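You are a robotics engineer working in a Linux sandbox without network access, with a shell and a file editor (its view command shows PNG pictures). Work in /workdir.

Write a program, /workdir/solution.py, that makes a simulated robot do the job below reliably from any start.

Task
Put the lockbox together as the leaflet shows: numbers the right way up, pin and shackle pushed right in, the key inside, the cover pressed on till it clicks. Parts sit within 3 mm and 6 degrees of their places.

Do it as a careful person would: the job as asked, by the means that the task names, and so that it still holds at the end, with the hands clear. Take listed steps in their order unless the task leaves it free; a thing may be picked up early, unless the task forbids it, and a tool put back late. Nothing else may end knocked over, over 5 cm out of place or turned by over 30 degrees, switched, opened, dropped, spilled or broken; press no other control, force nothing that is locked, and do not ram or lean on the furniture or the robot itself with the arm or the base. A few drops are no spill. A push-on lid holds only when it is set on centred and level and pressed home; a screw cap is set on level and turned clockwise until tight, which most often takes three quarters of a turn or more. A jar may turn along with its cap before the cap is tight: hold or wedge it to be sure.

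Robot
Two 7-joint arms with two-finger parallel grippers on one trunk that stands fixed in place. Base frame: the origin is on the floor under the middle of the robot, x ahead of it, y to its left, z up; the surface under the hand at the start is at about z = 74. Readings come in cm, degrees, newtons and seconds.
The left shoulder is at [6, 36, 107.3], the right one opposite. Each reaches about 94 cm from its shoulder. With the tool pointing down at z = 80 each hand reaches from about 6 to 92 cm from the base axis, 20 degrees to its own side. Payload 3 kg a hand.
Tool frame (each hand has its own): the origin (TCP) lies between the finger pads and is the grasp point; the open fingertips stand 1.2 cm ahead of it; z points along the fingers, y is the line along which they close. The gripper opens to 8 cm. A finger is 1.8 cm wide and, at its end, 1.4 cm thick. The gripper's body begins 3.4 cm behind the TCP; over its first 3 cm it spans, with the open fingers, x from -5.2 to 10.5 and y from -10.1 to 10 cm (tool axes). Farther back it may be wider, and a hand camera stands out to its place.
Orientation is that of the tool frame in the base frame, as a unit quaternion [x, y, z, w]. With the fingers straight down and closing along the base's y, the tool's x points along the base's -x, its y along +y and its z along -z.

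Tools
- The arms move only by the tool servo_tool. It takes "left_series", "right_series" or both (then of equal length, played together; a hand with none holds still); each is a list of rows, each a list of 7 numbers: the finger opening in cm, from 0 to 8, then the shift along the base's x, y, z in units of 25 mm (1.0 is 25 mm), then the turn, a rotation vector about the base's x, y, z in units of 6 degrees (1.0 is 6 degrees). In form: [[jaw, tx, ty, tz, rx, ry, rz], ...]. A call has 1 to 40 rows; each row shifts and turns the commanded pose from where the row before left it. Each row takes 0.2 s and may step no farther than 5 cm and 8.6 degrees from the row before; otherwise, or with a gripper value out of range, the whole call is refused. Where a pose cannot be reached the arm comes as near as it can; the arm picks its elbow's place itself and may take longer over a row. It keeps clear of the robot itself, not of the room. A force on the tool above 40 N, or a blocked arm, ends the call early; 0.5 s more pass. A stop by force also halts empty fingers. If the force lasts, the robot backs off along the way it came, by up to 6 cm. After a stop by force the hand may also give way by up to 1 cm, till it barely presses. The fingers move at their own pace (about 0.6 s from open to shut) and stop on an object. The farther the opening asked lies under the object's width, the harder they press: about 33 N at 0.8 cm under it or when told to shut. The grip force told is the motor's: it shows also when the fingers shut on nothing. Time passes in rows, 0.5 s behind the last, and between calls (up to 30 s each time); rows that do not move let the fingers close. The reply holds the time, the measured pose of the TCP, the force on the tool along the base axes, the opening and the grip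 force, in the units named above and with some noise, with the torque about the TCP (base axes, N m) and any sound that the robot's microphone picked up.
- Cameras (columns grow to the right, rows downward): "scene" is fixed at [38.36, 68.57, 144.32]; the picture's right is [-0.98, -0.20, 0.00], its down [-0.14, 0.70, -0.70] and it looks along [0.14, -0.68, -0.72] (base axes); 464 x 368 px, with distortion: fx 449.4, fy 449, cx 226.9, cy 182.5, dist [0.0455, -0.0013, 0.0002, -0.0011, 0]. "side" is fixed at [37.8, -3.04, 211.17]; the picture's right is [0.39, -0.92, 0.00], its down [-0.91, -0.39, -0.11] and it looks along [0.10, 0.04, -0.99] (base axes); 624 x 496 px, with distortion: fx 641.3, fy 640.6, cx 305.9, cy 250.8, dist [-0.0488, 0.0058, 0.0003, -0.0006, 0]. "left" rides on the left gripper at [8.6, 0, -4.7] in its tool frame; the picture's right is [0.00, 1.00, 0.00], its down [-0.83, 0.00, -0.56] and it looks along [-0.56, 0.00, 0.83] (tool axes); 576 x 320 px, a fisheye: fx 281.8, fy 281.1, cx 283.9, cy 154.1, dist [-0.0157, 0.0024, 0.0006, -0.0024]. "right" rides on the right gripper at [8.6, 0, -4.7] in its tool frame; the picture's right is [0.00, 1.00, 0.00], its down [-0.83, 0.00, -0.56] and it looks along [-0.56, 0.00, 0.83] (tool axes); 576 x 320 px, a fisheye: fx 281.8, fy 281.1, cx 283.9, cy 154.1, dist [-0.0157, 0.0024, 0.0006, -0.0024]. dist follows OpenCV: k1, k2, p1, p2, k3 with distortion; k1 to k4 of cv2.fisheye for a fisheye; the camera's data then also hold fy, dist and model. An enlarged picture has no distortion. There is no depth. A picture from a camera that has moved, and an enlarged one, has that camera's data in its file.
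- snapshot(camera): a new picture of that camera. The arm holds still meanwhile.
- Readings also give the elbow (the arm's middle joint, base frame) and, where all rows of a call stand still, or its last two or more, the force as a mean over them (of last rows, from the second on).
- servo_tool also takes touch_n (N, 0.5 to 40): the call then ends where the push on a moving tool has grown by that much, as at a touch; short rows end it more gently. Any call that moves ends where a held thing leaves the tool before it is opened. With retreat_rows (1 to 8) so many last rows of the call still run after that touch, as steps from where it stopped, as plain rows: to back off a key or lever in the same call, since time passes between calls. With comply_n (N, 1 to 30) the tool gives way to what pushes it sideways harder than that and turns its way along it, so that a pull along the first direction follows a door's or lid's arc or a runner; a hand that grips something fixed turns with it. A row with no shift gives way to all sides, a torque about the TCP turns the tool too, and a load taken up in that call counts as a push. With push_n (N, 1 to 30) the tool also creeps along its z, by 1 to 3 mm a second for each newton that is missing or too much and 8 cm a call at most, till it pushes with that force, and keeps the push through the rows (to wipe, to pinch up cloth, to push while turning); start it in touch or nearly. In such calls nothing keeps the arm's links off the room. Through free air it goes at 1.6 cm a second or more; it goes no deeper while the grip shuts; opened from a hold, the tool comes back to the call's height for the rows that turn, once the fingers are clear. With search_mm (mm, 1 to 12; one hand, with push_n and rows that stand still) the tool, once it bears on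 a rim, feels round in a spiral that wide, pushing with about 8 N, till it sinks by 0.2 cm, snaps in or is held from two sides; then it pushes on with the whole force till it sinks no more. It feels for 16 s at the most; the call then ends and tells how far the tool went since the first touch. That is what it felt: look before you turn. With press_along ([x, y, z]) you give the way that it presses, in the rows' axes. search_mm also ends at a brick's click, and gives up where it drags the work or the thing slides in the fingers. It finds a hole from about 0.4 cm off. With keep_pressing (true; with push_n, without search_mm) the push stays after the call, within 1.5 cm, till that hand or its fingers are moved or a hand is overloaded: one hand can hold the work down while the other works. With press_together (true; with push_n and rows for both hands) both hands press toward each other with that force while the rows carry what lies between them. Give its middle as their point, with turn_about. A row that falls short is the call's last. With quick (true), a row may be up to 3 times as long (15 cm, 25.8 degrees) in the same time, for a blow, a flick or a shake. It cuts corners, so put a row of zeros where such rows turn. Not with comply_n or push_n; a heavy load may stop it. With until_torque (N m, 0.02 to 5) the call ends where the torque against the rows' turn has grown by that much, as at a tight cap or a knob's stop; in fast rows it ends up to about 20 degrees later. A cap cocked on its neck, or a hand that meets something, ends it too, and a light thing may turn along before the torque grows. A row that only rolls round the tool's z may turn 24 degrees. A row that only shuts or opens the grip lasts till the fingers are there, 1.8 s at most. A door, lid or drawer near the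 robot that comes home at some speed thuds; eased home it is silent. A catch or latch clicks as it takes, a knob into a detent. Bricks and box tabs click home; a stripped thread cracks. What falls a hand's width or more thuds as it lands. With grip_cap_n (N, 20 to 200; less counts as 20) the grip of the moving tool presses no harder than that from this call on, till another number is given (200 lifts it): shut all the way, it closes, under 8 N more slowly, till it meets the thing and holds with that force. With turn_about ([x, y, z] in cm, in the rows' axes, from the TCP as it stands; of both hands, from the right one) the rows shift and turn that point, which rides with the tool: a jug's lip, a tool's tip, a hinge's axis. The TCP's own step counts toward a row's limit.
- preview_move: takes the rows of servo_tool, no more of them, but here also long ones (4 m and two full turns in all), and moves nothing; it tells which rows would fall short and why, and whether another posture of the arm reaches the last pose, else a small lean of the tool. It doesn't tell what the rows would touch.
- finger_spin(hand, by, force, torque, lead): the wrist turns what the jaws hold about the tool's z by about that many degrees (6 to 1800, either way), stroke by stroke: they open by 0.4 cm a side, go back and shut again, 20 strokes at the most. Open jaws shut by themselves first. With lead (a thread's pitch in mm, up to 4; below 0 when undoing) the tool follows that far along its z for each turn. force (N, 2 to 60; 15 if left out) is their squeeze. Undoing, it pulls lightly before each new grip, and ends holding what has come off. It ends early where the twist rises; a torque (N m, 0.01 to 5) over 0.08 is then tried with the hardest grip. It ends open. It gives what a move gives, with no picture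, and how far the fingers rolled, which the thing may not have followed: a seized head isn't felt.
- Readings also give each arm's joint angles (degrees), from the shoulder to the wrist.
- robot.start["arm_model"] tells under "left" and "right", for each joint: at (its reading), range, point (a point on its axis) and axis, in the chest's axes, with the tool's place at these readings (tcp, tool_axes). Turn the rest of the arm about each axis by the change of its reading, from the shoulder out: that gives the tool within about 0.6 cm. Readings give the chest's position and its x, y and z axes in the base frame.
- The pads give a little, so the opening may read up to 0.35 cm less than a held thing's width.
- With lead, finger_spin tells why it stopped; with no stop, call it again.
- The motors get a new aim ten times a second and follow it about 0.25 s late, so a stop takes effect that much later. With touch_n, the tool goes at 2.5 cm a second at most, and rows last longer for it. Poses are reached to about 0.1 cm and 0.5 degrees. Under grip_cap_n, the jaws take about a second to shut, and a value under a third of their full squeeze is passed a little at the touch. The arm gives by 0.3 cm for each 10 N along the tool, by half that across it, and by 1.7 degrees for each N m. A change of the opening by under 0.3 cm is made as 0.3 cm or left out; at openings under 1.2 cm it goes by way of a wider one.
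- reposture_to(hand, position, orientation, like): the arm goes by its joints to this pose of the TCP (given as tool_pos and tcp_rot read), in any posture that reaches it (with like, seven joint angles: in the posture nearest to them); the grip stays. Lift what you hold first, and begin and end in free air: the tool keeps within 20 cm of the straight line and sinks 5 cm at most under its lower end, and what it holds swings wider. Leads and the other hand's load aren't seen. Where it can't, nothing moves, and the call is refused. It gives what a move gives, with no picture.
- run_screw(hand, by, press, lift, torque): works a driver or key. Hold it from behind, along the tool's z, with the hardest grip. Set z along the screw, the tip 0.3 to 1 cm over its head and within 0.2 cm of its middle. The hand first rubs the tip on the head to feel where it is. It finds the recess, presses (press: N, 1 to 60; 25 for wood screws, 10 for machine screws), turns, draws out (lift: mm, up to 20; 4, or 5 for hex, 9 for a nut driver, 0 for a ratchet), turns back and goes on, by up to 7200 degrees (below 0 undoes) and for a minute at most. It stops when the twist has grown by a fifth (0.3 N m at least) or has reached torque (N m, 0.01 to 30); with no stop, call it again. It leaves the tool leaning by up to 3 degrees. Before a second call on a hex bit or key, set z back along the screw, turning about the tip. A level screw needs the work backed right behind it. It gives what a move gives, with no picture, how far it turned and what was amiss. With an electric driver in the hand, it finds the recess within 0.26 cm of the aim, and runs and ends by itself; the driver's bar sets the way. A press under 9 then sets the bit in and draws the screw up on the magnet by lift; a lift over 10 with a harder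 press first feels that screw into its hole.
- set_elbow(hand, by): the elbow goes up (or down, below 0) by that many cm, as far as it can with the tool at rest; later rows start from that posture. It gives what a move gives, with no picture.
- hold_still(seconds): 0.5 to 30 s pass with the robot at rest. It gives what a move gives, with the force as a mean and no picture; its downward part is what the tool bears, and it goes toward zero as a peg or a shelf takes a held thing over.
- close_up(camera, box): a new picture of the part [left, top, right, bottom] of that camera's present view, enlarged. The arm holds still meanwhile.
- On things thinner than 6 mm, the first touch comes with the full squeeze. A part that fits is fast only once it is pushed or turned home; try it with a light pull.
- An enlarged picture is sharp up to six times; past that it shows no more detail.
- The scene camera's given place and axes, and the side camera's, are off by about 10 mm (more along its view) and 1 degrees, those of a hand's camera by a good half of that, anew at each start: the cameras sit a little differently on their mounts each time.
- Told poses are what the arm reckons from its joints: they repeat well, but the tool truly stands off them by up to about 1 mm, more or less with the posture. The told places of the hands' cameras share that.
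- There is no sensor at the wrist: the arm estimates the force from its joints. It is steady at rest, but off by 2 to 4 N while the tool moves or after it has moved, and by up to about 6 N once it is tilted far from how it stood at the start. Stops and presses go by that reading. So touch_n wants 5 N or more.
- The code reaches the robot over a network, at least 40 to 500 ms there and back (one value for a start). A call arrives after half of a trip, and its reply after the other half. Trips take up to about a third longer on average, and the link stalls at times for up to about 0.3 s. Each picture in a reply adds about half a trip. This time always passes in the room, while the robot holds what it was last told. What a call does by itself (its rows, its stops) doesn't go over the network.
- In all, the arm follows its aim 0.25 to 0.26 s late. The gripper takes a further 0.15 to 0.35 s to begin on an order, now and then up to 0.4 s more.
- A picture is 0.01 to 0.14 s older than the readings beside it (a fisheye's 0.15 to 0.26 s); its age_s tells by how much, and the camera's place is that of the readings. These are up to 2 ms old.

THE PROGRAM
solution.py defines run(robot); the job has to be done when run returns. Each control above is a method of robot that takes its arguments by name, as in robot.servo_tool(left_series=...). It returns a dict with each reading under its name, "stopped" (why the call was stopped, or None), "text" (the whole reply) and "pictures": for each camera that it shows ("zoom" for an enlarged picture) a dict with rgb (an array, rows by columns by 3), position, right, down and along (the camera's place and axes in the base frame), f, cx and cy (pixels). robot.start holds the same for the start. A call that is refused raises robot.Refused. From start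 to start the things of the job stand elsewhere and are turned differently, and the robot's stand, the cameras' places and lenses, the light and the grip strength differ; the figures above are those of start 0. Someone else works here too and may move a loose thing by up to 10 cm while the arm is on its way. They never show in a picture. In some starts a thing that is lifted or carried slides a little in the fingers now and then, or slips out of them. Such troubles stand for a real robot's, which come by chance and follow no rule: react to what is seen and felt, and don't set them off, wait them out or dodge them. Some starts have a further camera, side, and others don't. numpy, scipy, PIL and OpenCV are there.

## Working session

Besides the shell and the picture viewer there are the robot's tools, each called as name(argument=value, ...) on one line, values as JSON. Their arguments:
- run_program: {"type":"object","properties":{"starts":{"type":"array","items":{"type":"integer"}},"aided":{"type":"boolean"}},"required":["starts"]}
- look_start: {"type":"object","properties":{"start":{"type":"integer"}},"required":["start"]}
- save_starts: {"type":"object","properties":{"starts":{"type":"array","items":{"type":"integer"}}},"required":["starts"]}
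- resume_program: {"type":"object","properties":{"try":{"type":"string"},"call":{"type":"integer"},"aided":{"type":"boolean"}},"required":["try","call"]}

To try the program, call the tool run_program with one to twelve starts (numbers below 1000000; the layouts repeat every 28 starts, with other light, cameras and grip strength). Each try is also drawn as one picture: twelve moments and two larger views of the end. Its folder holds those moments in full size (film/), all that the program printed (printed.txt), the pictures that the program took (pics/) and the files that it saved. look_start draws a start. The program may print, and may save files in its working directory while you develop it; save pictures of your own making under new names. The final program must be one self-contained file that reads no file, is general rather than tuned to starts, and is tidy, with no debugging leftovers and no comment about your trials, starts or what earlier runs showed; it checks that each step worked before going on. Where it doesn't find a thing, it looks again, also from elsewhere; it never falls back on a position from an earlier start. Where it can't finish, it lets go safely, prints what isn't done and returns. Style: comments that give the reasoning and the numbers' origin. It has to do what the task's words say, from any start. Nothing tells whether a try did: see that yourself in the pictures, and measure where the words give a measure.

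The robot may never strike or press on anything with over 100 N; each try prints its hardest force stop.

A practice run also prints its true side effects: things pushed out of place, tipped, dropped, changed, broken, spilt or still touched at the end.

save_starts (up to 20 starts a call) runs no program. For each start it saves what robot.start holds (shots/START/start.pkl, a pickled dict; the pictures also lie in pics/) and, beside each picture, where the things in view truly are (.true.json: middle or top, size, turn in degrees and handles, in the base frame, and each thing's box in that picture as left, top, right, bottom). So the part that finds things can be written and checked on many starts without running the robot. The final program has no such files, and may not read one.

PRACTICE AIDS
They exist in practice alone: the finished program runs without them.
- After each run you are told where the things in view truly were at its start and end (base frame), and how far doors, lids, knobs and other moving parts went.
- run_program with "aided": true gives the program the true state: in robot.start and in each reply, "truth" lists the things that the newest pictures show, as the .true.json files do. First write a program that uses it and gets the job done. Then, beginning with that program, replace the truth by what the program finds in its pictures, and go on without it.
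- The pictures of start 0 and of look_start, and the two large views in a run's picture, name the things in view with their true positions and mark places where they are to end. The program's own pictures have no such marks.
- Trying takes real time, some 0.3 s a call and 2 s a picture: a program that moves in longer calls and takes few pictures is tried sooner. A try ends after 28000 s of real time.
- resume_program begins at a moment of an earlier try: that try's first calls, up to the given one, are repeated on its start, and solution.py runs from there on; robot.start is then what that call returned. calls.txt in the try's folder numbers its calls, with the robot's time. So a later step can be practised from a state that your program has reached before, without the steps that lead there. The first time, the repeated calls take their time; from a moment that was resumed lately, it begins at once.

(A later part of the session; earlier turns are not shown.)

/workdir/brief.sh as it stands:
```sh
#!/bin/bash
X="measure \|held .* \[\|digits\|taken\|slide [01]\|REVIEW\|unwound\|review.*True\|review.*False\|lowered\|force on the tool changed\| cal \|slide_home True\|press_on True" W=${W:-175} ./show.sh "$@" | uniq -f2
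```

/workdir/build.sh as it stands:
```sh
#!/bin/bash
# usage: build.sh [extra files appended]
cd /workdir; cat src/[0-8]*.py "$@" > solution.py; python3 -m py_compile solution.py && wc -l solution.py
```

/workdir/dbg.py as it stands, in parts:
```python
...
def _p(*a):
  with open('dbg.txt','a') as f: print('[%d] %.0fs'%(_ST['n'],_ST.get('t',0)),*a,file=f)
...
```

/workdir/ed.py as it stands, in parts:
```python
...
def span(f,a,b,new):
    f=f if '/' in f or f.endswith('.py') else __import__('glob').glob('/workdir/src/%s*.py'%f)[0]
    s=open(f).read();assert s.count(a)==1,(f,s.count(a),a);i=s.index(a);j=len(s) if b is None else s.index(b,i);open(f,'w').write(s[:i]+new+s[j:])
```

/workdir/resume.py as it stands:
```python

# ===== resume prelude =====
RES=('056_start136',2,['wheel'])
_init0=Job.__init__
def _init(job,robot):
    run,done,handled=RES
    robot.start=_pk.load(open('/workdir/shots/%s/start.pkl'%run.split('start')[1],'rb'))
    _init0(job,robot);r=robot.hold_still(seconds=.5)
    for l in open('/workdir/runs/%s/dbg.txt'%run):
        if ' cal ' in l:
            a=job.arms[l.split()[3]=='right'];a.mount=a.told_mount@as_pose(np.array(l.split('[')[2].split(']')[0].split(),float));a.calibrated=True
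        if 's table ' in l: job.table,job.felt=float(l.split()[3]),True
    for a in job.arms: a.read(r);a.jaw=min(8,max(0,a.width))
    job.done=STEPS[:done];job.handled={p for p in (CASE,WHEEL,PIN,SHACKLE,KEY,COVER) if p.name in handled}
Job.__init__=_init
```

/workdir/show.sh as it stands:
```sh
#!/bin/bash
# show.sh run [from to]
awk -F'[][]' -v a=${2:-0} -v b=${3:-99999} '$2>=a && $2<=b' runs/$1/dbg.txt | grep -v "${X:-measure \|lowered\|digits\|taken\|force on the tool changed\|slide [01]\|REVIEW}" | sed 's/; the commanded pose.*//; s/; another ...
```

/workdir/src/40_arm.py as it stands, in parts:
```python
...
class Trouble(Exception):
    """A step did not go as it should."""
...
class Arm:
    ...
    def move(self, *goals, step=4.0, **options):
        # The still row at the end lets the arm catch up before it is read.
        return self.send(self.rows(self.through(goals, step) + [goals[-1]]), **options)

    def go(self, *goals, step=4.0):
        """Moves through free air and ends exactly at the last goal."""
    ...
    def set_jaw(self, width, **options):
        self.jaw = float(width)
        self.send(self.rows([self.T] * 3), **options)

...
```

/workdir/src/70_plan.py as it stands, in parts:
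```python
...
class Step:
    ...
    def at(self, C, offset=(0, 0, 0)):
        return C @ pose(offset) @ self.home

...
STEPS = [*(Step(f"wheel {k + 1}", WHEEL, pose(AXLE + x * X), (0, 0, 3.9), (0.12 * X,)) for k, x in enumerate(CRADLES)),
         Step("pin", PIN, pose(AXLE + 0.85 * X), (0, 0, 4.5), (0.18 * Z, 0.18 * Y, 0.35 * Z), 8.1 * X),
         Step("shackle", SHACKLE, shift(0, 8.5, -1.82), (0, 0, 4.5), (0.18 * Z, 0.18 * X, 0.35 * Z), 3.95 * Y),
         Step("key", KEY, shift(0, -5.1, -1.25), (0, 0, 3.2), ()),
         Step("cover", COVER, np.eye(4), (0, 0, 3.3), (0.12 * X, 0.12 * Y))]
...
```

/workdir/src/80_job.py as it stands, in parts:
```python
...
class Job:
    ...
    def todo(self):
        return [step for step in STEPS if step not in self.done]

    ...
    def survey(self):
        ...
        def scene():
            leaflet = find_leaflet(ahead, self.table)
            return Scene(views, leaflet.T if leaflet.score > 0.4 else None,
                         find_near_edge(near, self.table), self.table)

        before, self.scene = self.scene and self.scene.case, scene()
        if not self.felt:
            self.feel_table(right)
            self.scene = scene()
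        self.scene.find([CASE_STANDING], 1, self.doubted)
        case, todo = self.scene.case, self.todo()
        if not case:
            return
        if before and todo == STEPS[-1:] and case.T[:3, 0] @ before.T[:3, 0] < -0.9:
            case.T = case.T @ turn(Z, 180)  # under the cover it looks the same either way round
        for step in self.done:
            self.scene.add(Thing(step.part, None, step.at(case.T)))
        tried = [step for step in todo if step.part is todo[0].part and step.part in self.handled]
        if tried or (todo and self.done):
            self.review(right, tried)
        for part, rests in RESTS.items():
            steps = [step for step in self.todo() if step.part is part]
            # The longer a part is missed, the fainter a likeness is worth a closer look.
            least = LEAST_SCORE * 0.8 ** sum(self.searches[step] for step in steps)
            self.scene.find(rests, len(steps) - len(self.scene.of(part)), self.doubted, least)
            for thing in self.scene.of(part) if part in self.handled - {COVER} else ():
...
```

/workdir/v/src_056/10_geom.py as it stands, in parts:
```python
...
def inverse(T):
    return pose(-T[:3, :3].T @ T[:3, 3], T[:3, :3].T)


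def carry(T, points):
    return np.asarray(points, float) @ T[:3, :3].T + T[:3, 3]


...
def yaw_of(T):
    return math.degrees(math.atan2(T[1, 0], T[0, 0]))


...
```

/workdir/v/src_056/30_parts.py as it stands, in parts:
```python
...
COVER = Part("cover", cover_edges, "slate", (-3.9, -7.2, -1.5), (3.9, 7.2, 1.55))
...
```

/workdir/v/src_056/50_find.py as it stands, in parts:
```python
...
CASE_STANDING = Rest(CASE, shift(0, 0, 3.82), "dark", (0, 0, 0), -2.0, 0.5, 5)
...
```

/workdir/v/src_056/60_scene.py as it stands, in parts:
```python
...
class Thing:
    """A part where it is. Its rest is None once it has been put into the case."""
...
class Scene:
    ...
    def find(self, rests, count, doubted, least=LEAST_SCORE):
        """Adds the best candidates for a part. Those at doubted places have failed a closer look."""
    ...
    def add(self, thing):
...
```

View /workdir/v/a.png

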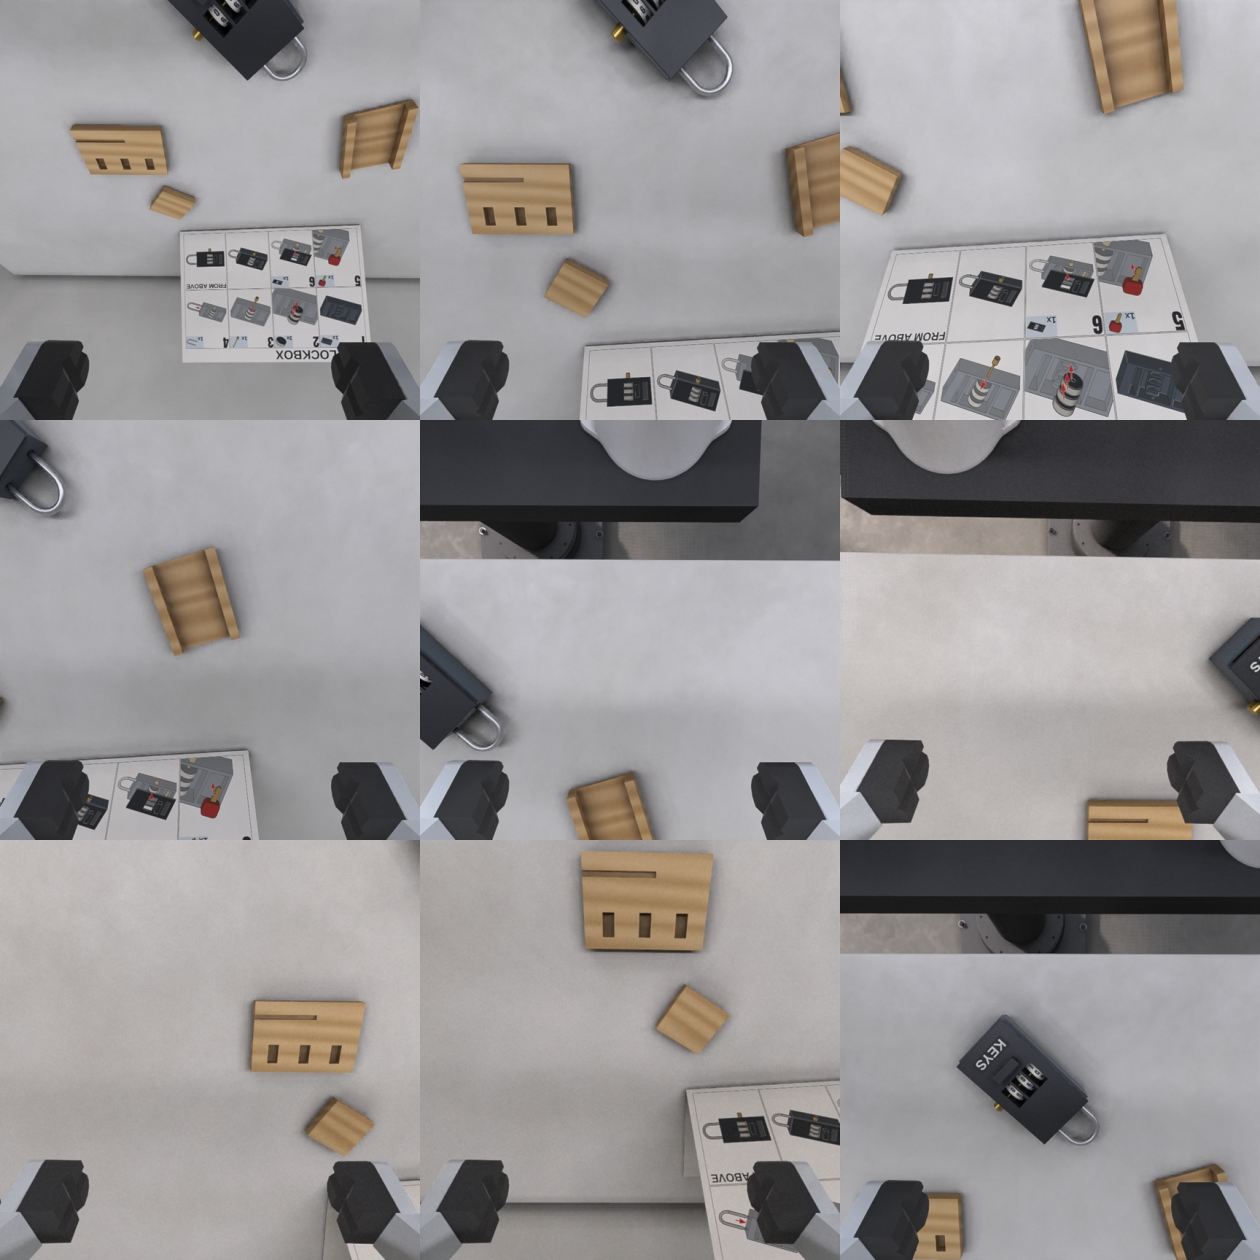

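```bash
cd /workdir && python3 - <<'E'
from ed import *
span('80','''        self.scene.find([CASE_STANDING], 1, self.doubted)
''','''        for step in self.done:
            self.scene.add(Thing(step.part, None, step.at(case.T)))
        tried''','''        todo = self.todo()
        if before and todo == STEPS[-1:] and not any(T is before.T for _, T in self.doubted):
            # The cover may have fallen onto the case and hide it. Whether it is still there shows from close by.
            self.scene.add(before)
        else:
            self.scene.find([CASE_STANDING], 1, self.doubted)
        case = self.scene.case
        if not case:
            return
''')
E
sed -n '/def survey/,/def feel_table/p' src/80_job.py
cat > stress3.py <<'E'

# ===== release the cover over the case =====
XS=[0.5]
_put_in=Job.put_in
def _pi(job,arm,step,C):
    if step.part is COVER and XS:
        x0=carry(inverse(C),(arm.T@inverse(job.G))[:3,3])[0];x=XS.pop(0)*np.sign(x0)
        arm.go(step.at(C,np.add(step.over,x*X))@job.G,step=1.5);arm.set_jaw(job.move.grip.width+1);job.robot.hold_still(seconds=1)
        r=job.robot.snapshot(camera='scene')
        _p('DROP',step.name,'x %.1f'%x,*['%s yaw %d tilt %d;'%(carry(inverse(C),t['centre']).round(1),(t['yaw']-yaw_of(C)+180)%360-180,t['tilt']) for t in r['truth'] if t['name']=='lockbox cover'])
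        raise Trouble('injected drop')
    return _put_in(job,arm,step,C)
Job.put_in=_pi
E
grep -h "PLAN cover" runs/063_start2{22,20,18}/dbg.txt | cut -c1-100
```

```text
    def survey(self):
        """Maps the table, each time from somewhat other places."""
        left, right = self.arms
        aside = (0, 5, -5)[self.surveys % 3]
        self.surveys += 1
        near, ahead = self.overview(left, 36, aside, 30), self.overview(left, 38, 5, -20)
        places = [(left, 58, 0, 15), (left, 70, 17, 8), (left, 58, 28, 15), (left, 36, 28, 30),
                  (right, 36, -28, 30), (right, 58, -28, 15), (right, 70, -17, 8), *self.parting]
        views = [near]
        for arm, x, y, pitch in places:
            with contextlib.suppress(NoWay):
                views.append(self.overview(arm, x, y + aside, pitch))

        def scene():
            leaflet = find_leaflet(ahead, self.table)
            return Scene(views, leaflet.T if leaflet.score > 0.4 else None,
                         find_near_edge(near, self.table), self.table)

        before, self.scene = self.scene and self.scene.case, scene()
        if not self.felt:
            self.feel_table(right)
            self.scene = scene()
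        todo = self.todo()
        if before and todo == STEPS[-1:] and not any(T is before.T for _, T in self.doubted):
            # The cover may have fallen onto the case and hide it. Whether it is still there shows from close by.
            self.scene.add(before)
        else:
            self.scene.find([CASE_STANDING], 1, self.doubted)
        case = self.scene.case
        if not case:
            return
        for step in self.done:
            self.scene.add(Thing(step.part, None, step.at(case.T)))
        tried = [step for step in todo if step.part is todo[0].part and step.part in self.handled]
        if tried or (todo and self.done):
            self.review(right, tried)
        for part, rests in RESTS.items():
            steps = [step for step in self.todo() if step.part is part]
            # The longer a part is missed, the fainter a likeness is worth a closer look.
            least = LEAST_SCORE * 0.8 ** sum(self.searches[step] for step in steps)
            self.scene.find(rests, len(steps) - len(self.scene.of(part)), self.doubted, least)
            for thing in self.scene.of(part) if part in self.handled - {COVER} else ():
                if thing.rest.lift is not None and self.scene.wood[footprint(*thing.box(), 1.2)].any():
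                    self.inspect(self.arms[int(thing.T[1, 3] < 0)], thing)

    def feel_table(self, arm):
[358] 498s PLAN cover : cover at [64.7 33.5] 165, left arm, cost 0.2 (grip 0 lean 0) 
[439] 630s PLAN cover : cover at [80.  20.1] -159, left arm, cost 1.8 (grip 1 lean 13) -> [46. 12.] 
[466] 678s PLAN cover : cover at [46. 12.] -39, left arm, cost 0.3 (grip 0 lean 0) 
[688] 959s PLAN cover : cover at [62.  37.2] -8, left arm, cost 0.2 (grip 0 lean 1) 
```

```bash
cd /workdir && sed -i "s/^RES=.*/RES=('063_start222',6,['case','wheel','pin','shackle','key'])/" resume.py && sed -i 's/^XS=.*/XS=[0.5,1.3,2.1,2.9,3.7,4.6,5.6,6.6]/' stress3.py && ./build.sh dbg.py resume.py stress3.py; ls shots | tr '\n' ' ' | head -c 600
```

```text
2316 solution.py
0 1 10 100 1009 101 102 103 104 105 106 107 108 109 11 110 111 112 113 114 115 116 117 118 119 12 120 121 122 123 124 125 126 127 128 129 13 130 131 132 133 134 135 136 137 138 139 14 140 141 142 143 144 145 146 147 148 149 15 150 151 152 153 154 155 156 157 158 159 16 160 161 162 163 164 165 166 167 168 169 17 170 171 172 173 174 175 176 177 178 179 18 19 2 20 21 22 23 24 25 26 27 28 29 3 4 46 5 5001 56 57 6 7 8 9 
```

save_starts(starts=[222,218,220])

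```text
shots/222: start.pkl, pics/000_scene.true.json, pics/000_right.true.json, pics/000_left.true.json, pics/000_side.true.json
shots/218: start.pkl, pics/000_scene.true.json, pics/000_right.true.json, pics/000_left.true.json, pics/000_side.true.json
shots/220: start.pkl, pics/000_scene.true.json, pics/000_right.true.json, pics/000_left.true.json, pics/000_side.true.json
```

resume_program(try="runs/063_start222", call=358, aided=true)

```text
start 222: the program ran to its end; ended at 4374 s after 3080 calls; force stops 22, the hardest at 56 N; side effects: none; picture: runs/065_start222/film.png
truly, at the start (base frame, cm): lockbox case middle [72.6, 3.6, 75.9], turned -14.0 degrees; number wheel middle [72.6, 22.4, 75.5], turned -151.0 degrees; number wheel middle [60.3, 2.6, 75.5], turned -104.0 degrees; number wheel middle [59.4, 10.7, 75.5], turned -74.0 degrees; axle pin middle [44.9, -15.4, 74.5], turned 161.0 degrees; steel shackle middle [72.7, -14.1, 76.2], turned -95.0 degrees; door key middle [51.0, 26.8, 74.5], turned 62.0 degrees; lockbox cover middle [64.6, 33.5, 76.5], turned 166.0 degrees; cover rest block middle [65.3, 30.8, 75.2], turned -91.0 degrees; wheel holder middle [61.0, -15.0, 74.8], turned -90.0 degrees; shackle block middle [71.4, -14.0, 74.9], turned -95.0 degrees
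truly, at the end (base frame, cm): lockbox case middle [44.2, 0.3, 75.9], turned -149.0 degrees; number wheel middle [42.8, -0.7, 76.8], turned -149.0 degrees; number wheel middle [44.3, 0.2, 76.8], turned -149.0 degrees; number wheel middle [45.9, 1.1, 76.8], turned -149.0 degrees; axle pin middle [43.6, -0.3, 76.9], turned -149.0 degrees; steel shackle middle [48.6, -6.9, 76.0], turned -149.0 degrees; door key middle [41.7, 4.8, 76.5], turned -149.0 degrees; lockbox cover middle [42.2, -1.1, 78.4], turned -149.0 degrees
injected drop; looking again
injected drop; looking again
injected drop; looking again
injected drop; looking again
the right hand didn't get where it was sent (stopped in row 2 (right h
the fingers were stopped on their way to the case; looking again
the fingers were stopped on their way to the case; looking again
the right hand didn't get where it was sent (stopped in row 4 (right h
the fingers were stopped on their way to the case; looking again
the fingers were stopped on their way to the case; looking again
the right hand didn't get where it was sent (stopped in row 4 (right h
the right hand didn't get where it was sent (stopped in row 2 (right h
the fingers were stopped on their way to the case; looking again
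the right hand didn't get where it was sent (stopped in row 4 (right h
the right hand didn't get where it was sent (stopped in row 3 (right h
the fingers were stopped on their way to the case; looking again
the right hand didn't get where it was sent (stopped in row 2 (right h
the right hand didn't get where it was sent (stopped in row 2 (right h
the right hand didn't get where it was sent (stopped in row 4 (right h
the right hand didn't get where it was sent (stopped in row 2 (right h
the right hand didn't get where it was sent (stopped in row 2 (right h
the fingers were stopped on their way to the case; looking again
the right hand didn't get where it was sent (stopped in row 3 (right h
the right hand didn't get where it was sent (stopped in row 4 (right h
the right hand didn't get where it was sent (stopped in row 2 (right h
the right hand didn't get where it was sent (stopped in row 3 (right h
the right hand didn't get where it was sent (stopped in row 2 (right h
the fingers were stopped on their way to the case; looking again
the right hand didn't get where it was sent (stopped in row 2 (right h
the right hand didn't get where it was sent (stopped in row 4 (right h
the right hand didn't get where it was sent (stopped in row 4 (right h
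the right hand didn't get where it was sent (stopped in row 2 (right h
the right hand didn't get where it was sent (stopped in row 4 (right h
the fingers were stopped on their way to the case; looking again
the right hand didn't get where it was sent (stopped in row 2 (right h
not done: cover
```

```bash
cd /workdir; wc -l src/*; ./brief.sh 065_start222 | tail -60; grep DROP runs/065_start222/dbg.txt
```

```text
    86 src/10_geom.py
   268 src/20_view.py
   227 src/30_parts.py
   184 src/40_arm.py
   301 src/50_find.py
   214 src/60_scene.py
   330 src/70_plan.py
   558 src/80_job.py
  2168 total
[1372] 2227s    stop stopped in row 3 (right hand): the force on the tool passed its limit at 51 N (the reading []
[1372] 2228s !! the right hand didn't get where it was sent (stopped in row 3 (right hand): the force on the tool passed its limit at 51 N (the readings are from after the sto
[1458] 2334s SURVEY case(44.3 0.3 -149)
[1472] 2356s !! the fingers were stopped on their way to the case; looking again
[1554] 2464s SURVEY case(44.2 0.4 -149)
[1560] 2471s    stop stopped in row 2 (right hand): the force on the tool passed its limit at 51 N (the reading []
[1560] 2472s !! the right hand didn't get where it was sent (stopped in row 2 (right hand): the force on the tool passed its limit at 51 N (the readings are from after the sto
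[1647] 2584s SURVEY case(44.2 0.3 -148)
[1655] 2594s    stop stopped in row 2 (right hand): the force on the tool passed its limit at 53 N (the reading []
[1655] 2595s !! the right hand didn't get where it was sent (stopped in row 2 (right hand): the force on the tool passed its limit at 53 N (the readings are from after the sto
[1719] 2672s SURVEY case(44.2 0.4 -149)
[1726] 2679s    stop stopped in row 4 (right hand): the force on the tool passed its limit at 40 N (the readings are from after the stop)
[1726] 2681s !! the right hand didn't get where it was sent (stopped in row 4 (right hand): the force on the tool passed its limit at 40 N (the readings are from after the sto
[1797] 2765s SURVEY case(44.2 0.4 -149)
[1805] 2775s    stop stopped in row 2 (right hand): the force on the tool passed its limit at 56 N (the reading []
[1805] 2776s !! the right hand didn't get where it was sent (stopped in row 2 (right hand): the force on the tool passed its limit at 56 N (the readings are from after the sto
[1884] 2874s SURVEY case(44.2 0.3 -149)
[1892] 2883s    stop stopped in row 2 (right hand): the force on the tool passed its limit at 49 N (the reading []
[1892] 2884s !! the right hand didn't get where it was sent (stopped in row 2 (right hand): the force on the tool passed its limit at 49 N (the readings are from after the sto
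[1975] 2988s SURVEY case(44.2 0.4 -149)
[1989] 3004s !! the fingers were stopped on their way to the case; looking again
[2070] 3111s SURVEY case(44.2 0.4 -149)
[2078] 3120s    stop stopped in row 3 (right hand): the force on the tool passed its limit at 55 N (the reading []
[2078] 3121s !! the right hand didn't get where it was sent (stopped in row 3 (right hand): the force on the tool passed its limit at 55 N (the readings are from after the sto
[2170] 3240s SURVEY case(44.2 0.4 -149)
[2176] 3246s    stop stopped in row 4 (right hand): the force on the tool passed its limit at 40 N (the readings are from after the stop)
[2176] 3248s !! the right hand didn't get where it was sent (stopped in row 4 (right hand): the force on the tool passed its limit at 40 N (the readings are from after the sto
[2242] 3326s SURVEY case(44.2 0.4 -149)
[2250] 3335s    stop stopped in row 2 (right hand): the force on the tool passed its limit at 48 N (the reading []
[2250] 3336s !! the right hand didn't get where it was sent (stopped in row 2 (right hand): the force on the tool passed its limit at 48 N (the readings are from after the sto
[2319] 3418s SURVEY case(44.2 0.4 -149)
[2327] 3427s    stop stopped in row 3 (right hand): the force on the tool passed its limit at 54 N (the reading []
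[2327] 3428s !! the right hand didn't get where it was sent (stopped in row 3 (right hand): the force on the tool passed its limit at 54 N (the readings are from after the sto
[2403] 3522s SURVEY case(44.2 0.4 -149)
[2411] 3536s    stop stopped in row 2 (right hand): the force on the tool passed its limit at 53 N (the reading []
[2411] 3537s !! the right hand didn't get where it was sent (stopped in row 2 (right hand): the force on the tool passed its limit at 53 N (the readings are from after the sto
[2496] 3644s SURVEY case(44.3 0.4 -149)
[2514] 3671s !! the fingers were stopped on their way to the case; looking again
[2582] 3755s SURVEY case(44.1 0.4 -149)
[2590] 3764s    stop stopped in row 2 (right hand): the force on the tool passed its limit at 53 N (the reading []
[2590] 3765s !! the right hand didn't get where it was sent (stopped in row 2 (right hand): the force on the tool passed its limit at 53 N (the readings are from after the sto
[2662] 3850s SURVEY case(44.2 0.4 -149)
[2669] 3858s    stop stopped in row 4 (right hand): the force on the tool passed its limit at 40 N (the readings are from after the stop)
[2669] 3860s !! the right hand didn't get where it was sent (stopped in row 4 (right hand): the force on the tool passed its limit at 40 N (the readings are from after the sto
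[2737] 3940s SURVEY case(44.2 0.4 -149)
[2744] 3948s    stop stopped in row 4 (right hand): the force on the tool passed its limit at 40 N (the readings are from after the stop)
[2744] 3949s !! the right hand didn't get where it was sent (stopped in row 4 (right hand): the force on the tool passed its limit at 40 N (the readings are from after the sto
[2814] 4032s SURVEY case(44.3 0.4 -149)
[2822] 4040s    stop stopped in row 2 (right hand): the force on the tool passed its limit at 49 N (the reading []
[2822] 4041s !! the right hand didn't get where it was sent (stopped in row 2 (right hand): the force on the tool passed its limit at 49 N (the readings are from after the sto
[2901] 4142s SURVEY case(44.2 0.4 -149)
[2908] 4149s    stop stopped in row 4 (right hand): the force on the tool passed its limit at 40 N (the readings are from after the stop)
[2908] 4151s !! the right hand didn't get where it was sent (stopped in row 4 (right hand): the force on the tool passed its limit at 40 N (the readings are from after the sto
[2986] 4250s SURVEY case(44.2 0.4 -149)
[3002] 4276s !! the fingers were stopped on their way to the case; looking again
[3066] 4355s SURVEY case(44.1 0.4 -149)
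[3074] 4364s    stop stopped in row 2 (right hand): the force on the tool passed its limit at 50 N (the reading []
[3074] 4365s !! the right hand didn't get where it was sent (stopped in row 2 (right hand): the force on the tool passed its limit at 50 N (the readings are from after the sto
[3080] 4374s !! not done: cover
[3080] 4374s real 1735s pics 527
[87] 602s DROP cover x -0.5 [-0.5  0.1  0.6] yaw 1 tilt 1;
[194] 742s DROP cover x -1.3 [-1.1 -0.   1. ] yaw 1 tilt 7;
[290] 862s DROP cover x 2.1 [2.  0.2 1.1] yaw -2 tilt 5;
[393] 994s DROP cover x 2.9 [2.9 0.2 0.5] yaw 0 tilt 5;
```

```bash
cd /workdir; cat src/60_scene.py
```

```text
# ---------------------------------------------------------------------------
# The table: what lies where, and where there is room
# ---------------------------------------------------------------------------

CELL, MAP_CORNER, MAP_SHAPE = 0.25, np.array([10.0, -70.0]), (440, 560)
WOOD_HEIGHT = 2.4  # of the highest block
LEAST_SCORE = 0.25  # of a candidate in an overview; true parts reach 0.3 to 0.9


def cells(points):
    index = np.clip(((points[..., :2] - MAP_CORNER) / CELL).astype(int), 0, np.subtract(MAP_SHAPE, 1))
    return index[..., 0], index[..., 1]


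def footprint(T, low, high, margin=0.0):
    """The cells under a posed box."""
    outline = cv2.convexHull(np.int32(np.c_[cells(corners(T, low, high, margin))[::-1]]))
    return cv2.fillConvexPoly(np.zeros(MAP_SHAPE, np.uint8), outline, 1) > 0


def disc(radius):
    return cv2.getStructuringElement(cv2.MORPH_ELLIPSE, (2 * round(radius / CELL) + 1,) * 2)


@functools.cache
def body_points(part, spacing):
    """The cover counts as plate, handle and what hangs under it, the leaflet as a wedge."""
    if part is LEAFLET:
        points = level_grid(np.arange(-22, 22, spacing), np.arange(-0.7, 20, spacing), 0.0).reshape(-1, 3)
        points[:, 2] = np.minimum((points[:, 1] + 0.8) * math.tan(math.radians(LEAFLET_SLOPE)), 27.5)
        return points
    if part is COVER:
        return skin([(part.low, (3.9, 7.2, 0.35)), ((-1.7, -3.3, 0), (1.7, -2.0, 1.55))], spacing)
    return skin([(part.low, part.high)], spacing)


def best_apart(candidates, count):
    """The best of some poses with scores, but no two in one place."""
    best = []
    for candidate in sorted(candidates, key=lambda candidate: -candidate[1]):
        if len(best) < count and all(gap(candidate[0], other[0])[0] > 1.6 for other in best):
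            best.append(candidate)
    return best


class Thing:
    """A part where it is. Its rest is None once it has been put into the case."""

    def __init__(self, part, rest, T):
        self.part, self.rest, self.T = part, rest, T
        self.read = rest is not WHEEL_STANDING  # only a close look tells which way up a wheel's digits are

    def box(self):
        return self.T, self.part.low, self.part.high

    @property
    def flat(self):
        return self.part is WHEEL and abs(self.T[2, 0]) > 0.7

    @property
    def table_rest(self):
        return WHEEL_FLAT if self.flat else ON_TABLE[self.part]


class Scene:
    def __init__(self, views, leaflet, edge, table):
        self.table, self.things = table, []
        self.overviews = [Overview(view, table) for view in views]
        self.fixed = np.full(MAP_SHAPE, -np.inf)
        places = level_grid(*(low + CELL * (np.arange(n) + 0.5) for low, n in zip(MAP_CORNER, MAP_SHAPE)), table)
        self.top = carry(inverse(edge), places)[..., 0] > 0.5
        if leaflet is not None:
            self.stamp(self.fixed, LEAFLET, leaflet)
        for overview in self.overviews:
            view = overview.view
            under = view.on_level(np.moveaxis(np.indices(view.rgb.shape[:2])[::-1], 0, -1), table)
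            overview.untaken &= self.top[cells(under)] & (abs(under[..., 1]) < 56)
            if leaflet is not None:
                overview.untaken &= ~silhouette(view, leaflet @ turn(X, LEAFLET_SLOPE), (-21.5, 0, -0.3), (21.5, 31, 0))
        self.bare = self.top & np.any([o.at(~o.tints["dark"] & ~o.tints["wood"], places) for o in self.overviews], 0)
        # From wherever it is seen, a point inside a block is covered by wood, something dark or the shackle's thin rod.
        inside = places + 0.9 * Z
        wood = np.any([o.at(o.tints["wood"] & o.untaken, inside) for o in self.overviews], 0)
        for o in self.overviews:
            wood &= ~ndimage.binary_opening(o.at(~o.tints["wood"] & ~o.tints["dark"], inside), disc(0.5))
        self.wood = cv2.morphologyEx(np.uint8(wood), cv2.MORPH_CLOSE, disc(0.75)) > 0

    # --- finding

    def find(self, rests, count, doubted, least=LEAST_SCORE):
        """Adds the best candidates for a part. Those at doubted places have failed a closer look."""
        found, heights = [], self.heights()
        for rest in rests if count > 0 else ():
            candidates = [candidate for overview in self.overviews for candidate in overview.candidates(rest)]
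            if rest.part is COVER:
                # It is looked for level, and then fits only faintly if it leans.
                tilted = (self.tilted_cover(T) for T, _ in best_apart(candidates, 4))
                candidates = [candidate for candidate in tilted if candidate.score > 1.6 * least]
            for T, score in candidates:
                score *= 0.6 ** sum(how is rest and gap(T, where)[0] < 1.5 for how, where in doubted)
                if score > least:
                    found.append((T, score * 0.6 ** self.unlikely(rest, T, heights), rest))
        for T, _, rest in best_apart(found, count):
            self.add(Thing(rest.part, rest, T))

    def unlikely(self, rest, T, heights):
        if rest.part is WHEEL:
            # The slots in the wooden holder and the borders of dark things look much like wheels.
            return int(heights[cells(T[:3, 3])] > self.table)
        if rest is SHACKLE_ON_EDGE:
            return 2  # half a shackle is far more easily seen in something else than a whole one
        return int(rest.part in (PIN, SHACKLE) and rest.propped != (self.wood_round(T) > 0.6))

    def tilted_cover(self, T):
        ends = corners(T, COVER.low, COVER.high)
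        nearest = sorted(self.overviews, key=lambda o: (-o.at(o.usable, ends).sum(), gap(o.view.camera, T)[0]))
        views, hands = [o.view for o in nearest[:2]], nearest[0].hand + nearest[1].hand
        found = Fit(T, 0.0)
        for _ in range(2):
            # A steep cover is too far from level to be reached in one fit.
            if found.score < 0.7:
                found = best_fit([found, *(measure_cover(found.T @ turn(Z, yaw), views, hands) for yaw in (0, 180))])
        return found

    def wood_round(self, T):
        """The share of wood on a circle round a place."""
        return self.wood[cells(T[:3, 3] + 1.4 * ring(0, 1, 16).points[:, [1, 2, 0]])].mean()

    def add(self, thing):
        self.things.append(thing)
        for overview in self.overviews:
            overview.untaken &= ~silhouette(overview.view, *thing.box(), 0.3)
        if not thing.rest or (thing.part in (PIN, KEY, CASE) and not thing.rest.propped):
            # Brass and red pass for wood.
            self.wood &= ~footprint(*thing.box(), 1.0 if thing.T[2, 3] > self.table + 2 else 0.6)
        if thing.part is not COVER:
            self.bare |= footprint(*thing.box(), 1.0) & self.top

    def of(self, part):
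        return [thing for thing in self.things if thing.part is part and thing.rest]

    @property
    def case(self):
        return next(iter(self.of(CASE)), None)

    def along_with(self, thing):
        """A thing and all that moves when it does."""
        return [thing] + [other for other in self.things if thing.part is CASE and not other.rest]

    def put(self, thing, T):
        move = T @ inverse(thing.T)
        for other in self.along_with(thing):
            other.T = move @ other.T

    def covered(self, thing, without):
        """Whether the cover lies on a thing."""
        inner = carry(thing.T, 0.8 * body_points(thing.part, 0.5))
        return any(footprint(*cover.box())[cells(inner)].any() and cover.T[2, 3] > thing.T[2, 3]
                   for cover in self.of(COVER) if cover is not thing and cover not in without)

    def bears(self, C, step):
        """Whether a case at C stays wholly on the table if a step's push takes it 2 cm along."""
        return step.way is None or self.top[cells(corners(C @ pose(-2 * unit(step.way)), CASE.low, CASE.high))].all()

    def on_table(self, T, rest):
        return shift(T[0, 3], T[1, 3], self.table) @ turn(Z, yaw_of(T @ inverse(rest.lift))) @ rest.lift

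    # --- room

    def stamp(self, heights, part, T):
        points = carry(T, body_points(part, 0.15))
        np.maximum.at(heights, cells(points), points[:, 2])

    def heights(self, without=(), margin=0.25, unpropped=None):
        """How high everything stands, widened by a margin, were some things and one's support away."""
        wood = self.wood
        if unpropped and unpropped.rest.propped:
            # The pin's head stands out over the holder's edge; the other two lie on top of their blocks.
            low = (3.0, *PIN.low[1:]) if unpropped.part is PIN else unpropped.part.low
            wood = wood & ~footprint(unpropped.T, low, unpropped.part.high, 0.3 if unpropped.part is COVER else 2.5)
        heights = np.where(wood, np.maximum(self.fixed, self.table + WOOD_HEIGHT), self.fixed)
        for thing in self.things:
            if thing not in without:
                self.stamp(heights, thing.part, thing.T)
        return np.maximum(cv2.dilate(heights + margin, disc(margin)), self.table - 0.05)

    def detours(self, carried, start, end):
        """Ways by two spots on which a load passes over fewer things than on the straight way, the best first."""
        def near(mask, reach):
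            return ndimage.distance_transform_edt(~mask) * CELL < reach

        radius = np.linalg.norm(carried[0].part.high[:2])
        risk = 1 + 5 * near(self.heights(carried) > self.table, radius + 1.5) + 30 * near(~self.top, radius + 2)
        if self.case not in carried:
            # What falls into the case is the hardest to get back.
            risk += 60 * near(footprint(*self.case.box()), min(radius, 2.0) - 0.2)
        spots = np.r_[[start, end], level_grid(range(27, 72, 4), range(-40, 41, 4), start[2]).reshape(-1, 3)]
        ways = spots[None] - spots[:, None]
        legs = np.linalg.norm(ways[..., :2], axis=-1) * np.mean(
            [risk[cells(spots[:, None] + share * ways)] for share in np.linspace(0.02, 0.98, 30)], 0)
        cost = legs[0][:, None] + legs + legs[1][None]
        best = np.unravel_index(np.argsort(cost, axis=None)[:200], cost.shape)
        return [spots[[i, j]] for i, j in zip(*best) if cost[i, j] < legs[0, 1] - 3]

    def room(self, heights):
        """For each cell, how far the table is bare all round; below 0, how far it is to the bare table."""
        free = self.bare & ~self.wood & (heights < self.table)
        return (ndimage.distance_transform_edt(free) - ndimage.distance_transform_edt(~free)) * CELL


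def clears(points, heights):
    return bool((points[:, 2] > heights[cells(points)]).all())
```

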